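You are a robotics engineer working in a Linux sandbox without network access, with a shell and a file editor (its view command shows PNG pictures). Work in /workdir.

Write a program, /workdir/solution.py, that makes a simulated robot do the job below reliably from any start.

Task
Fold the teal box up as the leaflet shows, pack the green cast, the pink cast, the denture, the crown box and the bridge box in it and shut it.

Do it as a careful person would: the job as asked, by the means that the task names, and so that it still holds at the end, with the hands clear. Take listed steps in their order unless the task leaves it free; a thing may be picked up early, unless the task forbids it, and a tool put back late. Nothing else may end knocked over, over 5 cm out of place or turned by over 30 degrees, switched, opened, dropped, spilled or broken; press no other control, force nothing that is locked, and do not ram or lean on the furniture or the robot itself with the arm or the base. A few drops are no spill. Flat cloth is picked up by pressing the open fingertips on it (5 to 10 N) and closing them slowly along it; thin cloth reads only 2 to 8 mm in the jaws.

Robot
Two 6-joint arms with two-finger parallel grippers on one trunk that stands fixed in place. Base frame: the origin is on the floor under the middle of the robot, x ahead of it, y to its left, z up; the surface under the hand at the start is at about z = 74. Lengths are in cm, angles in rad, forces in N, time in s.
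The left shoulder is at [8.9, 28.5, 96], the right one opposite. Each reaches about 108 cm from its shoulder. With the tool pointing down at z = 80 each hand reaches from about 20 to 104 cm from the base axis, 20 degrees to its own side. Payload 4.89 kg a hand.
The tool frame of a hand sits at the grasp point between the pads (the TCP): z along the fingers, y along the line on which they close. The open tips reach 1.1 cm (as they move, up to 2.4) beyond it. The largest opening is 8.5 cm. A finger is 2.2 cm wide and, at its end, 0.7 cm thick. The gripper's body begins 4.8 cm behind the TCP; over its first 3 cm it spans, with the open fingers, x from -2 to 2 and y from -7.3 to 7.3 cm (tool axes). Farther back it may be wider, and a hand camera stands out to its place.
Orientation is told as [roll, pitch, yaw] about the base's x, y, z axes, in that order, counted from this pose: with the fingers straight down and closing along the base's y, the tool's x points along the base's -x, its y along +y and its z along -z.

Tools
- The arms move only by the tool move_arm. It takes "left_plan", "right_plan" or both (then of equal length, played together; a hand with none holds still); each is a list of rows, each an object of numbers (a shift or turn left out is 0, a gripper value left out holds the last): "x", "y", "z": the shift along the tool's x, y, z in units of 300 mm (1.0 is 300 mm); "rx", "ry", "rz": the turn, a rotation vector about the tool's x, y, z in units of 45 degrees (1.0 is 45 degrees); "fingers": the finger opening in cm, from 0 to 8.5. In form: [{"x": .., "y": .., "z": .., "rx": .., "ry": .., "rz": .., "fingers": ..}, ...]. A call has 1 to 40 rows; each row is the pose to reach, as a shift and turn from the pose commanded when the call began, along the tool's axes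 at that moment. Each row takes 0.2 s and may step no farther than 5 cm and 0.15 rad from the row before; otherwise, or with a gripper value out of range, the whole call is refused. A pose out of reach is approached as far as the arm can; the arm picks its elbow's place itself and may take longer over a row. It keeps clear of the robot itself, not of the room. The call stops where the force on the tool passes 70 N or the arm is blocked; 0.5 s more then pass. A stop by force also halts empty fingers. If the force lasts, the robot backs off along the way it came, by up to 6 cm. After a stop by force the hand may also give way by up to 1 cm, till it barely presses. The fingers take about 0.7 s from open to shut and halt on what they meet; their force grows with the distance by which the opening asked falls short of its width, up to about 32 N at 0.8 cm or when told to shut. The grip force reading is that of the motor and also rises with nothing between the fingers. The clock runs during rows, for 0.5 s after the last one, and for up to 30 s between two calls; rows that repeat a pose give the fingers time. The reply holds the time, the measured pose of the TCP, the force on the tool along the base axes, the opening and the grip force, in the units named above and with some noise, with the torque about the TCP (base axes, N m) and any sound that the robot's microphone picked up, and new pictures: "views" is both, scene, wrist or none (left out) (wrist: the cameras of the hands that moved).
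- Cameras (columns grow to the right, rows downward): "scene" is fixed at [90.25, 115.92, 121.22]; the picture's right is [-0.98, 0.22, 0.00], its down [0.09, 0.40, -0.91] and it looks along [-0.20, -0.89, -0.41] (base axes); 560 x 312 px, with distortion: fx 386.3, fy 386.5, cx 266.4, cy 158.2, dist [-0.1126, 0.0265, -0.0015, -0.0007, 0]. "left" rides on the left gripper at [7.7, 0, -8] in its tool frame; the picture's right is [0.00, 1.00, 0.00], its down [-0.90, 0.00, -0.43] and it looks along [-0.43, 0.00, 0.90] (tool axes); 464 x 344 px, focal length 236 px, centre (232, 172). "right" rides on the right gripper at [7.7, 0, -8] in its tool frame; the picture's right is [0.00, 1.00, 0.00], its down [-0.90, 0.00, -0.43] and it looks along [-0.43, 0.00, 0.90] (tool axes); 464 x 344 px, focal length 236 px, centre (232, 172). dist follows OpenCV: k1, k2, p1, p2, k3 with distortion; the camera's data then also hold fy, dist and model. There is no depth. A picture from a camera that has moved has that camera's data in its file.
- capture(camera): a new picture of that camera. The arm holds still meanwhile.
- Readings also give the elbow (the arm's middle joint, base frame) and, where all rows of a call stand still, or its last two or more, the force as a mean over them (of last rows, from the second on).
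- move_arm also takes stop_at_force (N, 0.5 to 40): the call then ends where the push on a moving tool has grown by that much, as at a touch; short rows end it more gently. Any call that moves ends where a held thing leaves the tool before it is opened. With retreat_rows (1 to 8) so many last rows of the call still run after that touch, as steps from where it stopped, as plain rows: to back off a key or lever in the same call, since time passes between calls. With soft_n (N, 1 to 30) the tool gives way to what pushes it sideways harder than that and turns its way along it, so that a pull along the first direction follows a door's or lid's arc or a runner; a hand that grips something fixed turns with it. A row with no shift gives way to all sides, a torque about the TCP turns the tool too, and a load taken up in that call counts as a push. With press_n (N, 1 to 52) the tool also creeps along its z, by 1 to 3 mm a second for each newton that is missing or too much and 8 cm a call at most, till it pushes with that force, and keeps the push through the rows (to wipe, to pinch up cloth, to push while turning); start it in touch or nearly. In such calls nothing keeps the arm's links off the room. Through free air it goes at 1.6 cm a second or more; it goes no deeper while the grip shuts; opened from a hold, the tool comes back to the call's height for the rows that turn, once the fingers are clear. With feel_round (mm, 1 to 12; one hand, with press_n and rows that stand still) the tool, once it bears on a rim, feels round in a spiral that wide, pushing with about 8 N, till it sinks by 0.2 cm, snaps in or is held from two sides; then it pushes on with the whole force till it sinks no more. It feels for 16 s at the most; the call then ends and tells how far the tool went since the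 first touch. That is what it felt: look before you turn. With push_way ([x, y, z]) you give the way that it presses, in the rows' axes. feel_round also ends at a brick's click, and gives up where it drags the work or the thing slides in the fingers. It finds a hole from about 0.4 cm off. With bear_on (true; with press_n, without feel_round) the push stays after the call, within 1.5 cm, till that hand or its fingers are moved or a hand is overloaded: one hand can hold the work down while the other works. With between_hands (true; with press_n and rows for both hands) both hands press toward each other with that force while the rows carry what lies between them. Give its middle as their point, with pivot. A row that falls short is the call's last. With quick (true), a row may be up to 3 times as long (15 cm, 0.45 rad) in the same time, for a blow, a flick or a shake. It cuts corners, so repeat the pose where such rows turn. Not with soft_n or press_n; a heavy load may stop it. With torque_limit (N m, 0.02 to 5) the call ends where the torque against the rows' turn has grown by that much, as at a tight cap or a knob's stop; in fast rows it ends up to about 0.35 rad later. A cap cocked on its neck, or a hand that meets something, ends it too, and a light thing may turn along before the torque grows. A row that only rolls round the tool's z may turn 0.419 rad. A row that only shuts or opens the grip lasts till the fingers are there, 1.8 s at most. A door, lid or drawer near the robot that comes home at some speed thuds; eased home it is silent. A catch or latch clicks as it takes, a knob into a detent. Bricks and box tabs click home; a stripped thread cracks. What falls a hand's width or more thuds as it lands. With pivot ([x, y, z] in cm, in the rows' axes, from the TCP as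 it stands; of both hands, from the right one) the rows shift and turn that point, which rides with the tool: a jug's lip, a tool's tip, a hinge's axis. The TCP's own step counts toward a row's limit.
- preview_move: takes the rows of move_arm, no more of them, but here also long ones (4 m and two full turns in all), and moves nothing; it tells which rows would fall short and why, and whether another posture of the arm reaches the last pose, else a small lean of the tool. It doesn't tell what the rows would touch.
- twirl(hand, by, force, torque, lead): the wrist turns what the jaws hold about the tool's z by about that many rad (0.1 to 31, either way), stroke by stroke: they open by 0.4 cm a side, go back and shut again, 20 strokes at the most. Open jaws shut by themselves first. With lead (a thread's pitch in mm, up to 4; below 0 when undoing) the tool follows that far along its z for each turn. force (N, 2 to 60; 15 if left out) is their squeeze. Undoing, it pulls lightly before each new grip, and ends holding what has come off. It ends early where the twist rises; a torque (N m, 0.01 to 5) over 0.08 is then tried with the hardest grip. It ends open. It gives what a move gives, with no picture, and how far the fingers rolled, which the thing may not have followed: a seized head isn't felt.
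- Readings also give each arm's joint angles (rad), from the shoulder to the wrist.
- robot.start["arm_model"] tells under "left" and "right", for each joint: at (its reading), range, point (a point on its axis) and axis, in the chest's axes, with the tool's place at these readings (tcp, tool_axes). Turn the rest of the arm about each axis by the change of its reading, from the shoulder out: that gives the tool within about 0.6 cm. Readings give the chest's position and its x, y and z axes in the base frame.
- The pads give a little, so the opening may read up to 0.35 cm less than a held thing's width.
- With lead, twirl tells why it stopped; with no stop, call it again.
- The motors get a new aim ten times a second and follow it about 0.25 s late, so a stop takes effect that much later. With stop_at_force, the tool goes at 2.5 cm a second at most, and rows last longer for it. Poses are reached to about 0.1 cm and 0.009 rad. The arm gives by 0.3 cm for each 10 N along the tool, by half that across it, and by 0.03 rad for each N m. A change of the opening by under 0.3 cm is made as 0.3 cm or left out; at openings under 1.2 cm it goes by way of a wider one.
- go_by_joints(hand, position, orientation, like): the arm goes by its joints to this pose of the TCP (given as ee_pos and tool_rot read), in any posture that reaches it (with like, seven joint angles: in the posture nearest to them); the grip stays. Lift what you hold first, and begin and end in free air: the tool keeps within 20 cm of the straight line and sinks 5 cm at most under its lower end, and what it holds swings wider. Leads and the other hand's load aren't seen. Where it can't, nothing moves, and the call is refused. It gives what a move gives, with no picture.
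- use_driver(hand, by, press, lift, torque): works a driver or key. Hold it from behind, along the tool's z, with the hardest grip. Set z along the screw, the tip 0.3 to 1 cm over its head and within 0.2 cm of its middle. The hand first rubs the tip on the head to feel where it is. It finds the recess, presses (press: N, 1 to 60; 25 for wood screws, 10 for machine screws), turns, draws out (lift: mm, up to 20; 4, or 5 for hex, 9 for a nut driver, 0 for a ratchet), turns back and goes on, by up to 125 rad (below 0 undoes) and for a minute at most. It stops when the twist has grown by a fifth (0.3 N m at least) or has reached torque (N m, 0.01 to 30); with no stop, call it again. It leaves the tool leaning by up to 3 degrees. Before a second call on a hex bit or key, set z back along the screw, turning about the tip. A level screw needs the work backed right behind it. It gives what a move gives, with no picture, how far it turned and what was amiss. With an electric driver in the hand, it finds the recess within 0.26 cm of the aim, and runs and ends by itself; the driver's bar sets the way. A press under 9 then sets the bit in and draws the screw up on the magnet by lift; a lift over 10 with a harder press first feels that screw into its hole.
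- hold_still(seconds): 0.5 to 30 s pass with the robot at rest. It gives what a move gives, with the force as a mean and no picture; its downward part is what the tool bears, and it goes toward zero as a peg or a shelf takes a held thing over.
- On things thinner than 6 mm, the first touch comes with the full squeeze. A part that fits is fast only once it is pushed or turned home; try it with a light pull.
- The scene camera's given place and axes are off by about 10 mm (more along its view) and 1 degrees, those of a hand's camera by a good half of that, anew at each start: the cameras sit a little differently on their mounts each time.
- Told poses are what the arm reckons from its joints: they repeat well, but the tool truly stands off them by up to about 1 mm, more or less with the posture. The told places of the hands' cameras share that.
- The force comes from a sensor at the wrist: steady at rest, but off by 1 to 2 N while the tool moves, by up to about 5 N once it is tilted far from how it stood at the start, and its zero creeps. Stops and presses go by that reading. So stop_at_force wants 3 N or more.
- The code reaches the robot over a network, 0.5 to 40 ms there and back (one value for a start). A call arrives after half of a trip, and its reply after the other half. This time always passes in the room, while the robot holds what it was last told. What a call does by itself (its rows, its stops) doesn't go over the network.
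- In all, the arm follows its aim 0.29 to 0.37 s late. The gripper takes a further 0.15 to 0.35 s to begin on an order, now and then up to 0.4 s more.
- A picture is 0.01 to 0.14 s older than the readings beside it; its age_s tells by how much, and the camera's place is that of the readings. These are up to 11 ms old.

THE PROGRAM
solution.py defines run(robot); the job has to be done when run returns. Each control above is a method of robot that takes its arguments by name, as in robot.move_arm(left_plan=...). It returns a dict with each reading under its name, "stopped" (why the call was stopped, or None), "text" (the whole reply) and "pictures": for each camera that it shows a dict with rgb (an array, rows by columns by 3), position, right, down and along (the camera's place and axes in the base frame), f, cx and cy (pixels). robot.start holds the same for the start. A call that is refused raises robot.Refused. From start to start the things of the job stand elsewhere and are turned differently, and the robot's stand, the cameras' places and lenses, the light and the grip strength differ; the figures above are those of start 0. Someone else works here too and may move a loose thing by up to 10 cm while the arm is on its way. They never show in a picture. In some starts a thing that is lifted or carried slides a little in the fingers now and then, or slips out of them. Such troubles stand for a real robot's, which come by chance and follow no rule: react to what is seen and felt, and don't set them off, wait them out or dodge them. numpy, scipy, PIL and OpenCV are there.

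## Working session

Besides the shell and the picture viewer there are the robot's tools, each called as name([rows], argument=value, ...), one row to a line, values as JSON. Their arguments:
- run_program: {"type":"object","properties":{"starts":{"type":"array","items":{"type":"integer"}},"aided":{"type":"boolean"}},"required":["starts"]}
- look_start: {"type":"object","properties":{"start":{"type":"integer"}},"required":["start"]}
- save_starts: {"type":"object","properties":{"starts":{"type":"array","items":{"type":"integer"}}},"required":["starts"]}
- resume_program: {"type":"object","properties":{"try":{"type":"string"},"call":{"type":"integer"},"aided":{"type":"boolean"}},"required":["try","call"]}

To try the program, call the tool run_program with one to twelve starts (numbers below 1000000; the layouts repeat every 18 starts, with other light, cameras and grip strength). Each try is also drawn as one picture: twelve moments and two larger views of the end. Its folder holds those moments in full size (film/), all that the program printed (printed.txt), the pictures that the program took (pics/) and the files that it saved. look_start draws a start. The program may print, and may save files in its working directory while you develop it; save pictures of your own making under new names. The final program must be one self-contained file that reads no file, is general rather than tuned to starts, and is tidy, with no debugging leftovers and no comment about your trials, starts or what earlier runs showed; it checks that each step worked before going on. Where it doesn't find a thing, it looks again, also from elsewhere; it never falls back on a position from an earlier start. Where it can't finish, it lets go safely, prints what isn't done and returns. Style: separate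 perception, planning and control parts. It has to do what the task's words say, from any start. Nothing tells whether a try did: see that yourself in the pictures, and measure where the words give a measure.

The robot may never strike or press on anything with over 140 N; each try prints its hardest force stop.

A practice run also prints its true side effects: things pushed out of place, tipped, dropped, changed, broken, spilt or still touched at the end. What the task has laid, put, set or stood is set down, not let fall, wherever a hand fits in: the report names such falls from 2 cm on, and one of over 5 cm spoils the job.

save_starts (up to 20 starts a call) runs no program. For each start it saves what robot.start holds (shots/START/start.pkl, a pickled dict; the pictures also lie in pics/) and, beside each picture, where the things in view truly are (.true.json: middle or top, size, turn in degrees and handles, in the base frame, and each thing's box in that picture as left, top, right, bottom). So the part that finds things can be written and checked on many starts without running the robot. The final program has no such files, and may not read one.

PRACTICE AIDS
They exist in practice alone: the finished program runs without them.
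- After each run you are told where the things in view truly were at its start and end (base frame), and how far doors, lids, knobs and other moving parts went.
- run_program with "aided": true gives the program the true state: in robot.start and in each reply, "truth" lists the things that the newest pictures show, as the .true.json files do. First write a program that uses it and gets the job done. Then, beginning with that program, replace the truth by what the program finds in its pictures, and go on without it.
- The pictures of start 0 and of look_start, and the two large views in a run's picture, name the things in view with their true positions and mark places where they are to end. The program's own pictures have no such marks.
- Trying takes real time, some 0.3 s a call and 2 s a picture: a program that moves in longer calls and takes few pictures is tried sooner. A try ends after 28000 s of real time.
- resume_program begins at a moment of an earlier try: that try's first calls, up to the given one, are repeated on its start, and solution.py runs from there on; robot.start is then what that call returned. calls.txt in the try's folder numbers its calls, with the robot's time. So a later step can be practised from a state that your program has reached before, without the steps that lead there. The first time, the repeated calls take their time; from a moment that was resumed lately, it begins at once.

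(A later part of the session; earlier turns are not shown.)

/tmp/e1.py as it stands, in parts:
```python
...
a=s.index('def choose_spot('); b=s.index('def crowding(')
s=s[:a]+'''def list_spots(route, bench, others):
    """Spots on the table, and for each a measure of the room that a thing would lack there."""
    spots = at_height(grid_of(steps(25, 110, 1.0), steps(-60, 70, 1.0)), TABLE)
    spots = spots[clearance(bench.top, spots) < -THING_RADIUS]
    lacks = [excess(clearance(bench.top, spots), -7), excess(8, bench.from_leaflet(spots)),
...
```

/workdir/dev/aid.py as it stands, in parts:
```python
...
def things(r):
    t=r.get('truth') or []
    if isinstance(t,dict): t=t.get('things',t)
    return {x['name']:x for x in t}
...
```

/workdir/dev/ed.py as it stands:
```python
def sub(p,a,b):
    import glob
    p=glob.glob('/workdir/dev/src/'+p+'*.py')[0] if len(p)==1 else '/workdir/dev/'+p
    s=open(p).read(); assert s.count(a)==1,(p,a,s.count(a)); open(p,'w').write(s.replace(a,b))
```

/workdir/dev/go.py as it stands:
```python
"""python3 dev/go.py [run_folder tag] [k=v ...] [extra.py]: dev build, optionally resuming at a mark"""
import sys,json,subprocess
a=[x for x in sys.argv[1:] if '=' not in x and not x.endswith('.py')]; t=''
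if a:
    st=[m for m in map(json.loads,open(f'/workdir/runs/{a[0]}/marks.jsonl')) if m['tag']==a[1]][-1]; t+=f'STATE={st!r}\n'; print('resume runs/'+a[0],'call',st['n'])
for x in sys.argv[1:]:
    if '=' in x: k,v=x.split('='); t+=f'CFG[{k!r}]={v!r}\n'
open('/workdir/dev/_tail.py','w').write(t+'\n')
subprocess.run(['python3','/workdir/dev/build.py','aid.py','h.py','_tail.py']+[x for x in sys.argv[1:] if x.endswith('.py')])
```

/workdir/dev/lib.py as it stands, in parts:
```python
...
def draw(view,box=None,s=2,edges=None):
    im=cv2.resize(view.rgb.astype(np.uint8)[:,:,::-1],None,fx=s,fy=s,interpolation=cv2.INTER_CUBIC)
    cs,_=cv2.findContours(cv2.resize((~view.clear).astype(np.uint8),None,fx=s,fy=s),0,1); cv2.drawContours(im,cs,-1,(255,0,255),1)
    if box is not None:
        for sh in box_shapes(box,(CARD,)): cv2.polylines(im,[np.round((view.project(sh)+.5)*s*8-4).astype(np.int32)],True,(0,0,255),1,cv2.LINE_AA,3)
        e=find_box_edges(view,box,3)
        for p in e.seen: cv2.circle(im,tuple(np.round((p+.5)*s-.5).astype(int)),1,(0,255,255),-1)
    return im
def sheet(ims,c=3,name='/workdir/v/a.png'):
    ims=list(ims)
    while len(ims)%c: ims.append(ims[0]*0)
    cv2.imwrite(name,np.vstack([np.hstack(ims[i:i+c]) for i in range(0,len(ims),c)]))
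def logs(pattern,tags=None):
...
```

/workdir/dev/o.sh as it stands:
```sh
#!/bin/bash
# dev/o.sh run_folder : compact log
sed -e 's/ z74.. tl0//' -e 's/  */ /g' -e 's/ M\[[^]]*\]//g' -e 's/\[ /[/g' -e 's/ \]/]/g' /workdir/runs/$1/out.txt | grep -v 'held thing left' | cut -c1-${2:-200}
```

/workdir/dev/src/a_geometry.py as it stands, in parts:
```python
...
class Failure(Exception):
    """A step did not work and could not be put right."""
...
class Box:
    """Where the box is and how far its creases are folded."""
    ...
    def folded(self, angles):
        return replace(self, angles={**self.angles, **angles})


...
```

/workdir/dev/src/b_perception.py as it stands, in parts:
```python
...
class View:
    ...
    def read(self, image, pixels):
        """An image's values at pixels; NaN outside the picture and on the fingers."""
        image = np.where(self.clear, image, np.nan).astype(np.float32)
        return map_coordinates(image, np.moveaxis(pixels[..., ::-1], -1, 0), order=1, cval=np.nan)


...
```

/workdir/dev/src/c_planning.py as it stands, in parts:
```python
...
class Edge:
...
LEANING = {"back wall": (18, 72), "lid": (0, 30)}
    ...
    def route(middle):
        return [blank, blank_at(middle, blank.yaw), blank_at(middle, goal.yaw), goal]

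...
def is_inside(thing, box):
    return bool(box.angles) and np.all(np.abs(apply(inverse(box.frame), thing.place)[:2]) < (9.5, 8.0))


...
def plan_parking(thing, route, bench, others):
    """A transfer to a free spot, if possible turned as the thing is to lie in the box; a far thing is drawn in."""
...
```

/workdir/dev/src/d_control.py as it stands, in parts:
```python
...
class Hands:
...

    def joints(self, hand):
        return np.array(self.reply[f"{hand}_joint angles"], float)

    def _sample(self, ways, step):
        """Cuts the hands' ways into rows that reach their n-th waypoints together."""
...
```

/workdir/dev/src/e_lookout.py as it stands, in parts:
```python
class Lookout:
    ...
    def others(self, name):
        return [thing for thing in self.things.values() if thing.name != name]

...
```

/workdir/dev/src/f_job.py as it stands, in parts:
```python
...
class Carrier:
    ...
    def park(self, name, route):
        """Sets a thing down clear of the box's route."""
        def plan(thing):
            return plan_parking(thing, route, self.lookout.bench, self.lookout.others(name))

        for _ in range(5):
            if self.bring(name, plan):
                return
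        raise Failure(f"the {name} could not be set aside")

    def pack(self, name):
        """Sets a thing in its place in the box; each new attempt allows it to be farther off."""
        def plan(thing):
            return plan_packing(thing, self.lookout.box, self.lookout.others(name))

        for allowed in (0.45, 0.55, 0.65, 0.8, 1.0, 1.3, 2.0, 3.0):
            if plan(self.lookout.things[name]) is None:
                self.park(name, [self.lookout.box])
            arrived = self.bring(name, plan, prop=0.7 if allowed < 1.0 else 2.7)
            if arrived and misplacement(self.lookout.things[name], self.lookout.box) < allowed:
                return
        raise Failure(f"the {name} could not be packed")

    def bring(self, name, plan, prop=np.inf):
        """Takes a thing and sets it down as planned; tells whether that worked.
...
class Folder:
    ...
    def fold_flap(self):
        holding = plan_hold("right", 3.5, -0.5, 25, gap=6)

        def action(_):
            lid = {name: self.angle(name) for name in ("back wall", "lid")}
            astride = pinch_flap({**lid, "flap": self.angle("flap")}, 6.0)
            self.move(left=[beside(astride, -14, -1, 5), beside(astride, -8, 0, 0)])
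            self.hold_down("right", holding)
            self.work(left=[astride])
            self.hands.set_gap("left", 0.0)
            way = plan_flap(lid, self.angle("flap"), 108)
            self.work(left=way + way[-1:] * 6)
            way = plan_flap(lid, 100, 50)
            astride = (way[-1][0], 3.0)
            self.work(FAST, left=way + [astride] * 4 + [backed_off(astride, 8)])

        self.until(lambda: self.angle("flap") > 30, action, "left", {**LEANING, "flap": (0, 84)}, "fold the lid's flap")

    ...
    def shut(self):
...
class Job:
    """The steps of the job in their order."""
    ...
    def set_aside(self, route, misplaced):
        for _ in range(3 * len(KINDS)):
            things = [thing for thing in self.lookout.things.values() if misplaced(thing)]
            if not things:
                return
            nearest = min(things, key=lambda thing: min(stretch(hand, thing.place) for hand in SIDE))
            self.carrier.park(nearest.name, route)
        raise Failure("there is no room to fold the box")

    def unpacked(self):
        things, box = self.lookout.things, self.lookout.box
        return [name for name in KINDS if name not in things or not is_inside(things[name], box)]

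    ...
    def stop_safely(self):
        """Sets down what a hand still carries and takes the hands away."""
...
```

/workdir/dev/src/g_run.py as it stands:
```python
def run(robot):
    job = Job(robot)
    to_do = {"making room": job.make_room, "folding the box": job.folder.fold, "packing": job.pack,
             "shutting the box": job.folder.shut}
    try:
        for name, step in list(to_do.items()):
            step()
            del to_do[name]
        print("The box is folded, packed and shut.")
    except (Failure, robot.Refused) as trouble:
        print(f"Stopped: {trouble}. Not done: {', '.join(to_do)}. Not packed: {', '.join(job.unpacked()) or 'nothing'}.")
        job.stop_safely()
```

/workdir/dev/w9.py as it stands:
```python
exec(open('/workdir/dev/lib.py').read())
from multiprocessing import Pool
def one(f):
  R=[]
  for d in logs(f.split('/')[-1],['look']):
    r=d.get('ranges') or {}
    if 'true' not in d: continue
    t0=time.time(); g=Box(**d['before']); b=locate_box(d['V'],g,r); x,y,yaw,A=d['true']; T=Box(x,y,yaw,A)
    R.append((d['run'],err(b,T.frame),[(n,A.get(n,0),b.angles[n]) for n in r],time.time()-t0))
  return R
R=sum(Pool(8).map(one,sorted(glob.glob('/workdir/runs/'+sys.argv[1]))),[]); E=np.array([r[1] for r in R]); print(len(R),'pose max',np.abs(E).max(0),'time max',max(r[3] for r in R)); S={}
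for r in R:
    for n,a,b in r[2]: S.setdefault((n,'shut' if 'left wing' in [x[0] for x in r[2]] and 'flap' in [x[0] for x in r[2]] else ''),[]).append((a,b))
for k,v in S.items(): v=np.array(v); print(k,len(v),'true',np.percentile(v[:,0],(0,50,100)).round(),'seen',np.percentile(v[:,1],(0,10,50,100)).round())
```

resume_program(try="runs/058_start136", call=193, aided=true)

```text
start 136: the program ran to its end; ended at 406 s after 13 calls; force stops 0; side effects: case box is still touched; picture: runs/060_start136/film.png
truly, at the start (base frame, cm): teal box middle [76.0, 34.3, 74.1], turned -15.0 degrees; green cast middle [106.1, 68.1, 75.3], turned 134.0 degrees; teal box inside top [76.0, 34.5, 74.3], turned -15.0 degrees; pink cast middle [107.3, 48.9, 75.3], turned -176.0 degrees; denture middle [67.4, -4.4, 75.0], turned -79.0 degrees; crown box middle [46.0, 8.7, 75.1], turned 37.0 degrees; bridge box middle [53.0, 3.4, 75.1], turned 97.0 degrees; teal box left back ear middle [66.7, 47.9, 74.1], turned to 0.0 degrees (shut 90.0, open 0.0); teal box left side middle [64.0, 37.5, 74.1], turned to 0.0 degrees (shut 90.0, open 0.0); teal box left lid wing middle [70.6, 58.1, 74.1], turned to 0.0 degrees (shut 90.0, open 0.0); teal box inner wall middle [71.6, 17.8, 74.1], turned to -0.0 degrees (shut 90.0, open 0.0); teal box wall top middle [72.4, 20.8, 74.1], turned to -0.0 degrees (shut 90.0, open 0.0); teal box left front ear middle [61.3, 27.1, 74.1], turned to -0.0 degrees (shut 90.0, open 0.0); teal box back wall middle [78.8, 44.9, 74.1], turned to -0.0 degrees (shut 90.0, open 0.0); teal box lid middle [81.4, 54.9, 74.1], turned to -0.0 degrees (shut 90.0, open 0.0); teal box front wall middle [73.2, 23.7, 74.1], turned to -0.0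 degrees (shut 90.0, open 0.0)
truly, at the end (base frame, cm): teal box middle [52.3, 13.0, 74.1], turned -61.0 degrees; green cast middle [64.0, -11.1, 75.3], turned 50.0 degrees; teal box inside top [52.4, 13.0, 74.3], turned -61.0 degrees; pink cast middle [52.9, -14.0, 75.3], turned -81.0 degrees; denture middle [73.0, -21.1, 75.0], turned 120.0 degrees; bridge box middle [72.0, -32.0, 75.1], turned 30.0 degrees; teal box right front ear middle [48.6, 2.9, 77.2], turned to 84.2 degrees (shut 90.0, open 0.0); teal box left side middle [47.6, 21.3, 76.9], turned to 91.8 degrees (shut 90.0, open 0.0); teal box front wall middle [42.7, 7.6, 74.2], turned to -0.0 degrees (shut 90.0, open 0.0); teal box wall top middle [40.0, 6.1, 74.2], turned to 0.0 degrees (shut 90.0, open 0.0); teal box back wall middle [61.8, 18.3, 74.1], turned to 0.0 degrees (shut 90.0, open 0.0); teal box inner wall middle [37.4, 4.6, 74.2], turned to -0.0 degrees (shut 90.0, open 0.0); teal box left back ear middle [55.6, 27.8, 77.0], turned to -35.9 degrees (shut 90.0, open 0.0); teal box right side middle [57.1, 4.3, 76.9], turned to 84.0 degrees (shut 90.0, open 0.0); teal box left front ear middle [37.8, 17.8, 77.0], turned to -35.9 degrees (shut 90.0, open 0.0); teal box right back ear middle [66.9, 7.8, 76.7], turned to -35.0 degrees (shut 90.0, open 0.0)
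truly, parts that move: teal box left back ear turns from 90 (shut) to 0 (open) degrees: 0 at the start, -35.9 to 0 on the way, -35.9 at the end; teal box left side turns from 90 (shut) to 0 (open) degrees: 0 at the start, 0 to 91.8 on the way, 91.8 at the end; teal box left lid wing turns from 90 (shut) to 0 (open) degrees: 0 at the start, 0 to 0.2 on the way, 0.2 at the end; teal box inner wall turns from 90 (shut) to 0 (open) degrees: -0 at the start, -0 to -0 on the way, -0 at the end; teal box wall top turns from 90 (shut) to 0 (open) degrees: -0 at the start, -0 to -0 on the way, 0 at the end; teal box left front ear turns from 90 (shut) to 0 (open) degrees: -0 at the start, -35.9 to -0 on the way, -35.9 at the end; teal box back wall turns from 90 (shut) to 0 (open) degrees: -0 at the start, -0 to -0 on the way, 0 at the end; teal box lid turns from 90 (shut) to 0 (open) degrees: -0 at the start, -0 to -0 on the way, -0 at the end
```

```bash
cd /workdir; sed -e 's/  */ /g' -e 's/|l [^|]*//' -e 's/ M\[[^]]*\]//' runs/060_start136/out.txt | cut -c1-150; dev/o.sh 057_start132 200 | grep -A2 'MARK wings'; cd dev; cat > w4.py <<'E'
exec(open('/workdir/dev/lib.py').read())
D=[d for d in logs('057_start132',['look']) if 'flap' in (d['ranges'] or {})][:1]
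ims=[]
for d in D:
    b=Box(**d['box']); print(b.angles); b=b.folded({'flap':53})
    ims+=[draw(v,b,2) for v in d['V']]
sheet(ims,2)
E
python3 w4.py >/dev/null
```

```text
[194] 4r t=383 box 0.04,-0.14,-0.1 z74.2 tl0 |r [13.87 -8.29 14.32] F[0.2 0.7 1.2] g0.00 | RS=92 RFE=-35
[195] 6r t=385 box 0.04,-0.14,-0.1 z74.2 tl0 |r [13.86 -8.25 7.83] F[-0.5 1.5 1.1] g0.00 | RS=92 RFE=-35
[196] 5r t=388 box 0.04,-0.14,-0.1 z74.2 tl0 |r [13.86 -8.24 1.65] F[-0.2 0.8 1.5] g0.00 | RS=92 RFE=-35
[197] 5r t=390 box 0.04,-0.14,-0.1 z74.1 tl0 |r [13.85 -8.28 1.69] F[-0.1 0.6 2.3] g0.00 | RS=92 RFE=-35
[198] 4r t=391 box 0.04,-0.14,-0.1 z74.1 tl0 |r [ 13. -10.34 1.34] F[0.5 2. 1.6] g0.00 | RS=92 RFE=-35
[199] 4r t=393 box 0.06,-0.13,-0.1 z74.1 tl0 |r [ 10.26 -11.88 1.32] F[0.3 1.5 1.1] g0.00 | RS=92 RFE=10
[200] 4r t=394 box 0.05,-0.13,-0.1 z74.1 tl0 |r [ 7.69 -11.63 1.32] F[ 0.7 -0.5 1.5] g0.00 | RS=92 RFE=46
[201] 4r t=396 box 0.05,-0.13,-0.2 z74.1 tl0 |r [ 5.77 -9.15 1.83] F[ 0.2 -0.7 1. ] g0.00 | RS=92 RFE=91
[202] 4r t=397 box 0.05,-0.12,-0.1 z74.1 tl0 |r [ 5.6 -6.74 2.38] F[-1. 0.5 0.8] g0.00 | RS=89 RFE=127
[203] 2r t=398 box 0.06,-0.13,-0.1 z74.1 tl0 |r [ 6.26 -5.39 2.32] F[-1.1 0.1 1.5] g0.00 | RS=86 RFE=144
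[205] 9r t=406 box 0.07,-0.10,-0.1 z74.1 tl0 |r [ 7.06 -11.18 1.36] F[-0.2 1.4 0.5] g0.00 | RS=84 RFE=84
[359 t=746] ==== MARK wings 07:22:07
[373 t=777] look box 54.9,-0.6,-54.6 err -0.00,0.13,0.1 | true LS=90 RS=90 LFE=90 RFE=90 LBE=86 RBE=86 FW=90 WT=91 IW=88 BW=38 FLAP=52 LW=53 RW=49 | seen BW=30 LID=14 FLAP=26
[387 t=807] look box 55.0,-0.6,-54.9 err -0.03,0.12,0.2 | true LS=90 RS=90 LFE=90 RFE=90 LBE=86 RBE=86 FW=90 WT=91 IW=88 BW=38 FLAP=54 LW=53 RW=49 | seen BW=30 LID=14 FLAP=37
```

View /workdir/v/a.png

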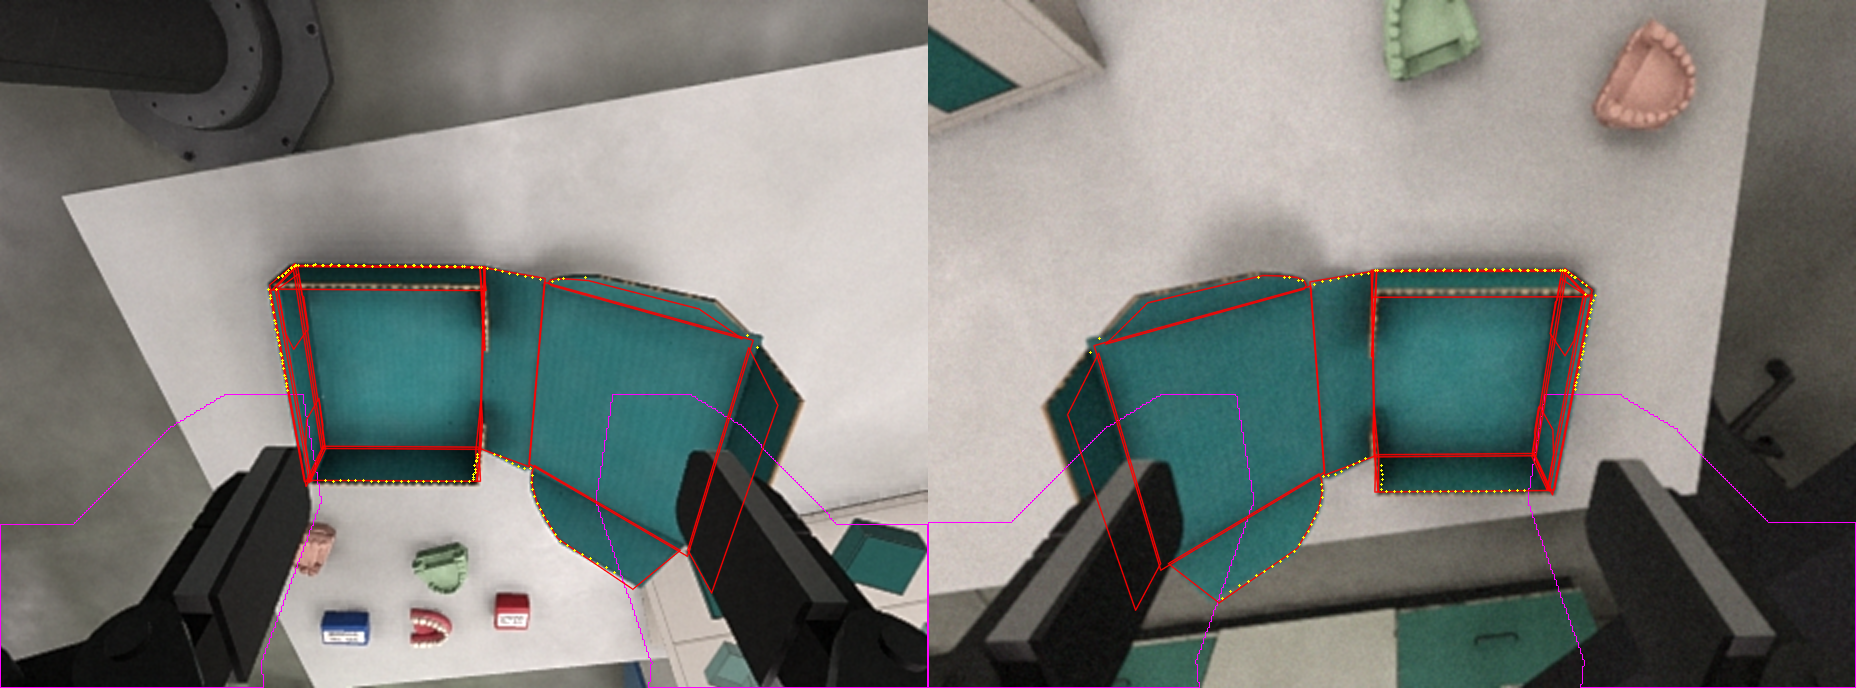

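```bash
cd /workdir/dev && python3 - <<'E'
exec(open('ed.py').read())
sub('f','''{**LEANING, "flap": (0, 84)}''','''{"flap": (0, 84), **LEANING}''')
sub('w9.py','''    if 'true' not in d: continue
''','''    if 'true' not in d or 'back wall' not in r: continue
    if 'flap' in r: r={'flap':r['flap'],**r}
''')
E
OMP_NUM_THREADS=1 python3 w9.py '05[78]*'; sed -n '/def fold_flap/,/^    # ----/p' src/f_job.py | tail -6
```

```text
48 pose max [0.15 0.25 0.43] time max 5.3275041580200195
('back wall', '') 48 true [ 0. 37. 38.] seen [-0. 35. 36. 38.]
('lid', '') 48 true [-0. -0.  0.] seen [-0.  1.  2. 14.]
('left wing', '') 18 true [ 1. 53. 54.] seen [-4. 51. 53. 56.]
('right wing', '') 18 true [ 0. 48. 50.] seen [-5. 48. 50. 54.]
('flap', '') 19 true [51. 52. 54.] seen [44. 45. 48. 51.]
            astride = (way[-1][0], 3.0)
            self.work(FAST, left=way + [astride] * 4 + [backed_off(astride, 8)])

        self.until(lambda: self.angle("flap") > 30, action, "left", {"flap": (0, 84), **LEANING}, "fold the lid's flap")

    # ---- Shutting ----
```

```bash
cd /workdir && cat dev/build.py && python3 dev/build.py && python3 - <<'E'
import ast,re
s=open('solution.py').read(); t=ast.parse(s); names=set()
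for n in ast.walk(t):
    if isinstance(n,(ast.FunctionDef,ast.ClassDef)): names.add(n.name)
for n in t.body:
    if isinstance(n,ast.Assign):
        for x in ast.walk(n.targets[0]):
            if isinstance(x,ast.Name): names.add(x.id)
    if isinstance(n,(ast.Import,ast.ImportFrom)): names|={a.asname or a.name for a in n.names}
print('unused',[n for n in names if len(re.findall(r'\b'+n+r'\b',s))<2])
print([(i+1,len(l)) for i,l in enumerate(s.splitlines()) if len(l)>120])
E
python3 -m pyflakes solution.py 2>&1 | head; grep -n "hands.work\|self.work(hand\|\.joints(\|\.lift(" solution.py
```

```text
"""python3 dev/build.py [tail files...]: concatenates dev/src/*.py (+ tails) into solution.py"""
import sys,glob
parts=[open(f).read().rstrip('\n') for f in sorted(glob.glob('/workdir/dev/src/*.py'))+['/workdir/dev/'+t for t in sys.argv[1:]]]
s='\n\n\n'.join(parts)+'\n'
compile(s,'solution.py','exec')
open('/workdir/solution.py','w').write(s)
print(len(s.splitlines()),'lines')
2285 lines
unused ['joints', 'run']
[(2284, 121)]
python3.13: No module named pyflakes
1569:        self.work(hand, [(None, gap)] * 5)
2109:            self.hands.lift("right", 4)
2186:        self.hands.lift("right", 3)
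```

```bash
cd /workdir/dev && python3 - <<'E'
exec(open('ed.py').read())
sub('d','''    def joints(self, hand):
        return np.array(self.reply[f"{hand}_joint angles"], float)

''','')
sub('f','''        """Sets a thing down clear of the box's route."""
        def plan(thing):
            return plan_parking(thing, route, self.lookout.bench, self.lookout.others(name))

        for _ in range(5):
            if self.bring(name, plan):
                return
        raise Failure(f"the {name} could not be set aside")
''','''        """Sets a thing down clear of the box's route; tells whether that worked."""
        def plan(thing):
            return plan_parking(thing, route, self.lookout.bench, self.lookout.others(name))

        return any(self.bring(name, plan) for _ in range(5))
''')
sub('f','''        """Sets a thing in its place in the box; each new attempt allows it to be farther off."""
''','''        """Sets a thing in its place in the box; each new attempt allows it to be farther off.

        One that lies in the box where the fingers can't get at it stays there.
        """
''')
sub('f','''            if plan(self.lookout.things[name]) is None:
                self.park(name, [self.lookout.box])
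''','''            if plan(self.lookout.things[name]) is None and not self.park(name, [self.lookout.box]):
                break
''')
sub('f','''        raise Failure(f"the {name} could not be packed")
''','''        if not is_inside(self.lookout.things[name], self.lookout.box):
            raise Failure(f"the {name} could not be packed")
''')
sub('f','''            self.carrier.park(nearest.name, route)
''','''            if not self.carrier.park(nearest.name, route):
                raise Failure(f"the {nearest.name} could not be set aside")
''')
open('src/g_run.py','w').write('''def run(robot):
    job = Job(robot)
    to_do = {"making room": job.make_room, "folding the box": job.folder.fold, "packing": job.pack,
             "shutting the box": job.folder.shut}
    try:
        for name, step in list(to_do.items()):
            step()
            del to_do[name]
        print("The box is folded, packed and shut.")
    except (Failure, robot.Refused, ValueError) as trouble:
        print(f"Stopped: {trouble}.")
        print(f"Not done: {', '.join(to_do)}. Not packed: {', '.join(job.unpacked()) or 'nothing'}.")
        job.stop_safely()
''')
E
cd ..; for r in 124 128 131 137; do echo == $r; dev/o.sh 058_start$r 125 | grep -A7 -E '^DROP.*, (9[0-9]|1[0-5][0-9])\)' | grep -E 'DROP|spot|FAILED|taken' | sed -e 's/^\[[^]]*\] //' -e 's/array//' | uniq | head -14; done
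```

```text
== 124
DROP pink cast d 1.8 at [11.29 2.49] -> (([22.81, -1.62, 2.6]), 93)
spot pink cast 1v true 62.0,-16.9,72.5,133 tilt 93 NOT FOUND
spot pink cast 1v true 62.0,-16.9,72.5,133 tilt 93 err 0.64,-0.17,8 m0.49
spot pink cast 1v true 62.0,-16.9,72.5,133 tilt 93 err 0.93,-0.44,8 m0.50
TAKE FAILED 7.38 [-0. -0.02 0.03]
spot pink cast 1v true 62.2,-16.6,72.5,134 tilt 93 err 0.92,-0.32,10 m0.49
spot pink cast 1v true 62.2,-16.6,72.5,134 tilt 93 err 0.94,-0.34,10 m0.49
DROP crown box d 0.2 at [9.71 2.93] -> (([11.51, 7.55, 2.1]), 90)
spot crown box 1v true 64.7,-2.6,74.0,47 tilt 90 err 0.47,0.40,10 m0.46
spot crown box 1v true 64.7,-2.6,74.0,47 tilt 90 err 0.33,-0.37,6 m0.30
taken r gap 4.38 intool [0.47 0.02 1.23] yaw -95 tilt 90
spot green cast 1v true 56.0,7.1,74.3,-131 tilt 180 err 0.13,0.44,179 m0.17 inbox 0.31,-0.05,-179 mis 0.75
== 128
DROP crown box d 0.7 at [10.22 3.17] -> (([12.91, 5.63, 2.1]), 90)
spot crown box 1v true 64.1,-4.5,74.0,-174 tilt 90 err 0.41,0.24,2 m0.43
spot crown box 1v true 64.1,-4.5,74.0,-174 tilt 90 err -0.16,0.50,0 m0.31
taken r gap 4.20 intool [0.59 -0.05 1.3] yaw -90 tilt 90
spot green cast 1v true 56.5,7.6,74.3,-131 tilt 180 err 0.01,0.33,-176 m0.12 inbox 0.87,-0.03,179 mis 1.10
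DROP bridge box d 1.7 at [11.11 -3.01] -> (([14.83, -0.08, 1.9]), 90)
spot bridge box 1v true 60.1,-9.0,74.0,85 tilt 90 err 0.40,0.10,-1 m0.31
spot bridge box 1v true 60.1,-9.0,74.0,85 tilt 90 err -0.03,0.57,0 m0.39
TAKE FAILED 6.23 [-0.01 0. 0.01]
spot bridge box 1v true 60.0,-9.0,74.0,85 tilt 90 err -0.04,0.50,0 m0.37
spot bridge box 1v true 60.0,-9.0,74.0,85 tilt 90 err -0.03,0.46,0 m0.38
TAKE FAILED 6.23 [-0. -0.01 -0.02]
== 131
DROP crown box d -0.3 at [9.14 2.82] -> (([6.5 , -1.49, 2.5]), 140)
spot crown box 1v true 57.6,-6.7,74.3,-27 tilt 140 NOT FOUND
spot crown box 1v true 57.6,-6.7,74.3,-27 tilt 140 err 0.14,0.12,2 m0.12 inbox -2.69,-12.95,29 mis 13.75
spot green cast 1v true 57.9,3.1,74.3,-129 tilt 180 err 0.42,0.23,177 m0.14 inbox 0.19,0.28,177 mis 0.82
spot pink cast 1v true 60.0,-2.3,74.3,103 tilt 180 err 0.47,0.06,-180 m0.16 inbox -0.55,0.08,180 mis 0.74
spot denture 1v true 50.3,-0.7,74.3,-56 tilt 180 err 0.10,0.15,-180 m0.07 inbox 0.03,0.43,180 mis 0.28
spot crown box 1v true 57.6,-6.7,74.3,-27 tilt 140 err 0.47,-0.00,-6 m0.22 inbox -2.69,-12.95,29 mis 13.93
DROP bridge box d 1.0 at [10.47 -3.5] -> (([12.55, -3.45, 1.9]), 90)
spot bridge box 1v true 59.4,-12.8,74.0,-144 tilt 90 err 0.32,0.12,0 m0.35
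spot bridge box 1v true 59.4,-12.8,74.0,-144 tilt 90 err 0.21,-0.52,0 m0.31
taken r gap 5.80 intool [0.6 0.05 0.66] yaw 90 tilt 90
spot bridge box 1v true 84.7,-20.5,74.0,-145 tilt 90 err 0.27,-0.38,-0 m0.29
== 137
DROP pink cast d -0.2 at [9.2 2.41] -> (([4.58, 3.44, 2.6]), 151)
spot pink cast 1v true 60.2,-1.9,73.5,141 tilt 151 err 0.12,-0.52,-177 m0.12 inbox -0.38,0.64,-144 mis 1.67
spot green cast 1v true 57.2,3.2,74.3,-126 tilt 180 err 0.23,-0.23,-178 m0.08 inbox -0.14,0.28,178 mis 0.20
spot pink cast 1v true 60.2,-1.9,73.5,141 tilt 151 err 0.63,-0.65,-176 m0.19 inbox -0.38,0.64,-144 mis 2.14
taken r gap 5.89 intool [0.85 0.09 1.2] yaw -4 tilt 151
DROP denture d -2.0 at [7.54 1.88] -> (([6.06, -3.41, 3.]), 101)
spot denture 1v true 55.5,-7.1,74.1,20 tilt 101 err -0.00,0.74,-176 m0.50 inbox -8.61,-0.29,-106 mis 9.09
spot green cast 1v true 57.4,3.5,74.3,-124 tilt 180 err 0.43,0.29,176 m0.15 inbox 0.22,0.28,-180 mis 0.81
spot pink cast 1v true 60.1,-1.3,74.3,101 tilt 180 err 0.51,0.15,-179 m0.16 inbox -0.98,0.70,176 mis 1.63
spot denture 1v true 55.5,-7.1,74.1,20 tilt 101 NOT FOUND
spot denture 1v true 55.5,-7.1,74.1,20 tilt 101 err 0.05,0.58,180 m0.48 inbox -8.61,-0.29,-106 mis 9.32
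DROP bridge box d -0.3 at [9.07 -3.93] -> (([8.62, -3.28, 2.2]), 90)
spot bridge box 1v true 57.1,-9.1,74.3,35 tilt 90 NOT FOUND
spot bridge box 3v true 57.1,-9.1,74.3,35 tilt 90 NOT FOUND
```

```bash
cd /workdir && wc -l dev/src/*.py && python3 dev/go.py && head -c 600 solution.py
```

```text
   353 dev/src/a_geometry.py
   431 dev/src/b_perception.py
   660 dev/src/c_planning.py
   145 dev/src/d_control.py
   144 dev/src/e_lookout.py
   527 dev/src/f_job.py
    13 dev/src/g_run.py
  2273 total
2434 lines
"""Fold a mailer box from its flat blank, pack five dental things in it and shut it.

Lengths are in cm, forces in N and angles in degrees unless a name says otherwise.
Poses are 4 x 4 matrices.  The box frame lies on the table under the middle of the box's floor,
with x toward its right side, y toward its lid and z up.
"""
import re
from dataclasses import dataclass, field, replace
from functools import cached_property

import cv2
import numpy as np
from scipy.ndimage import binary_dilation, distance_transform_edt, label, map_coordinates, maximum_filter1d
from scipy.optimize import least_squa
```

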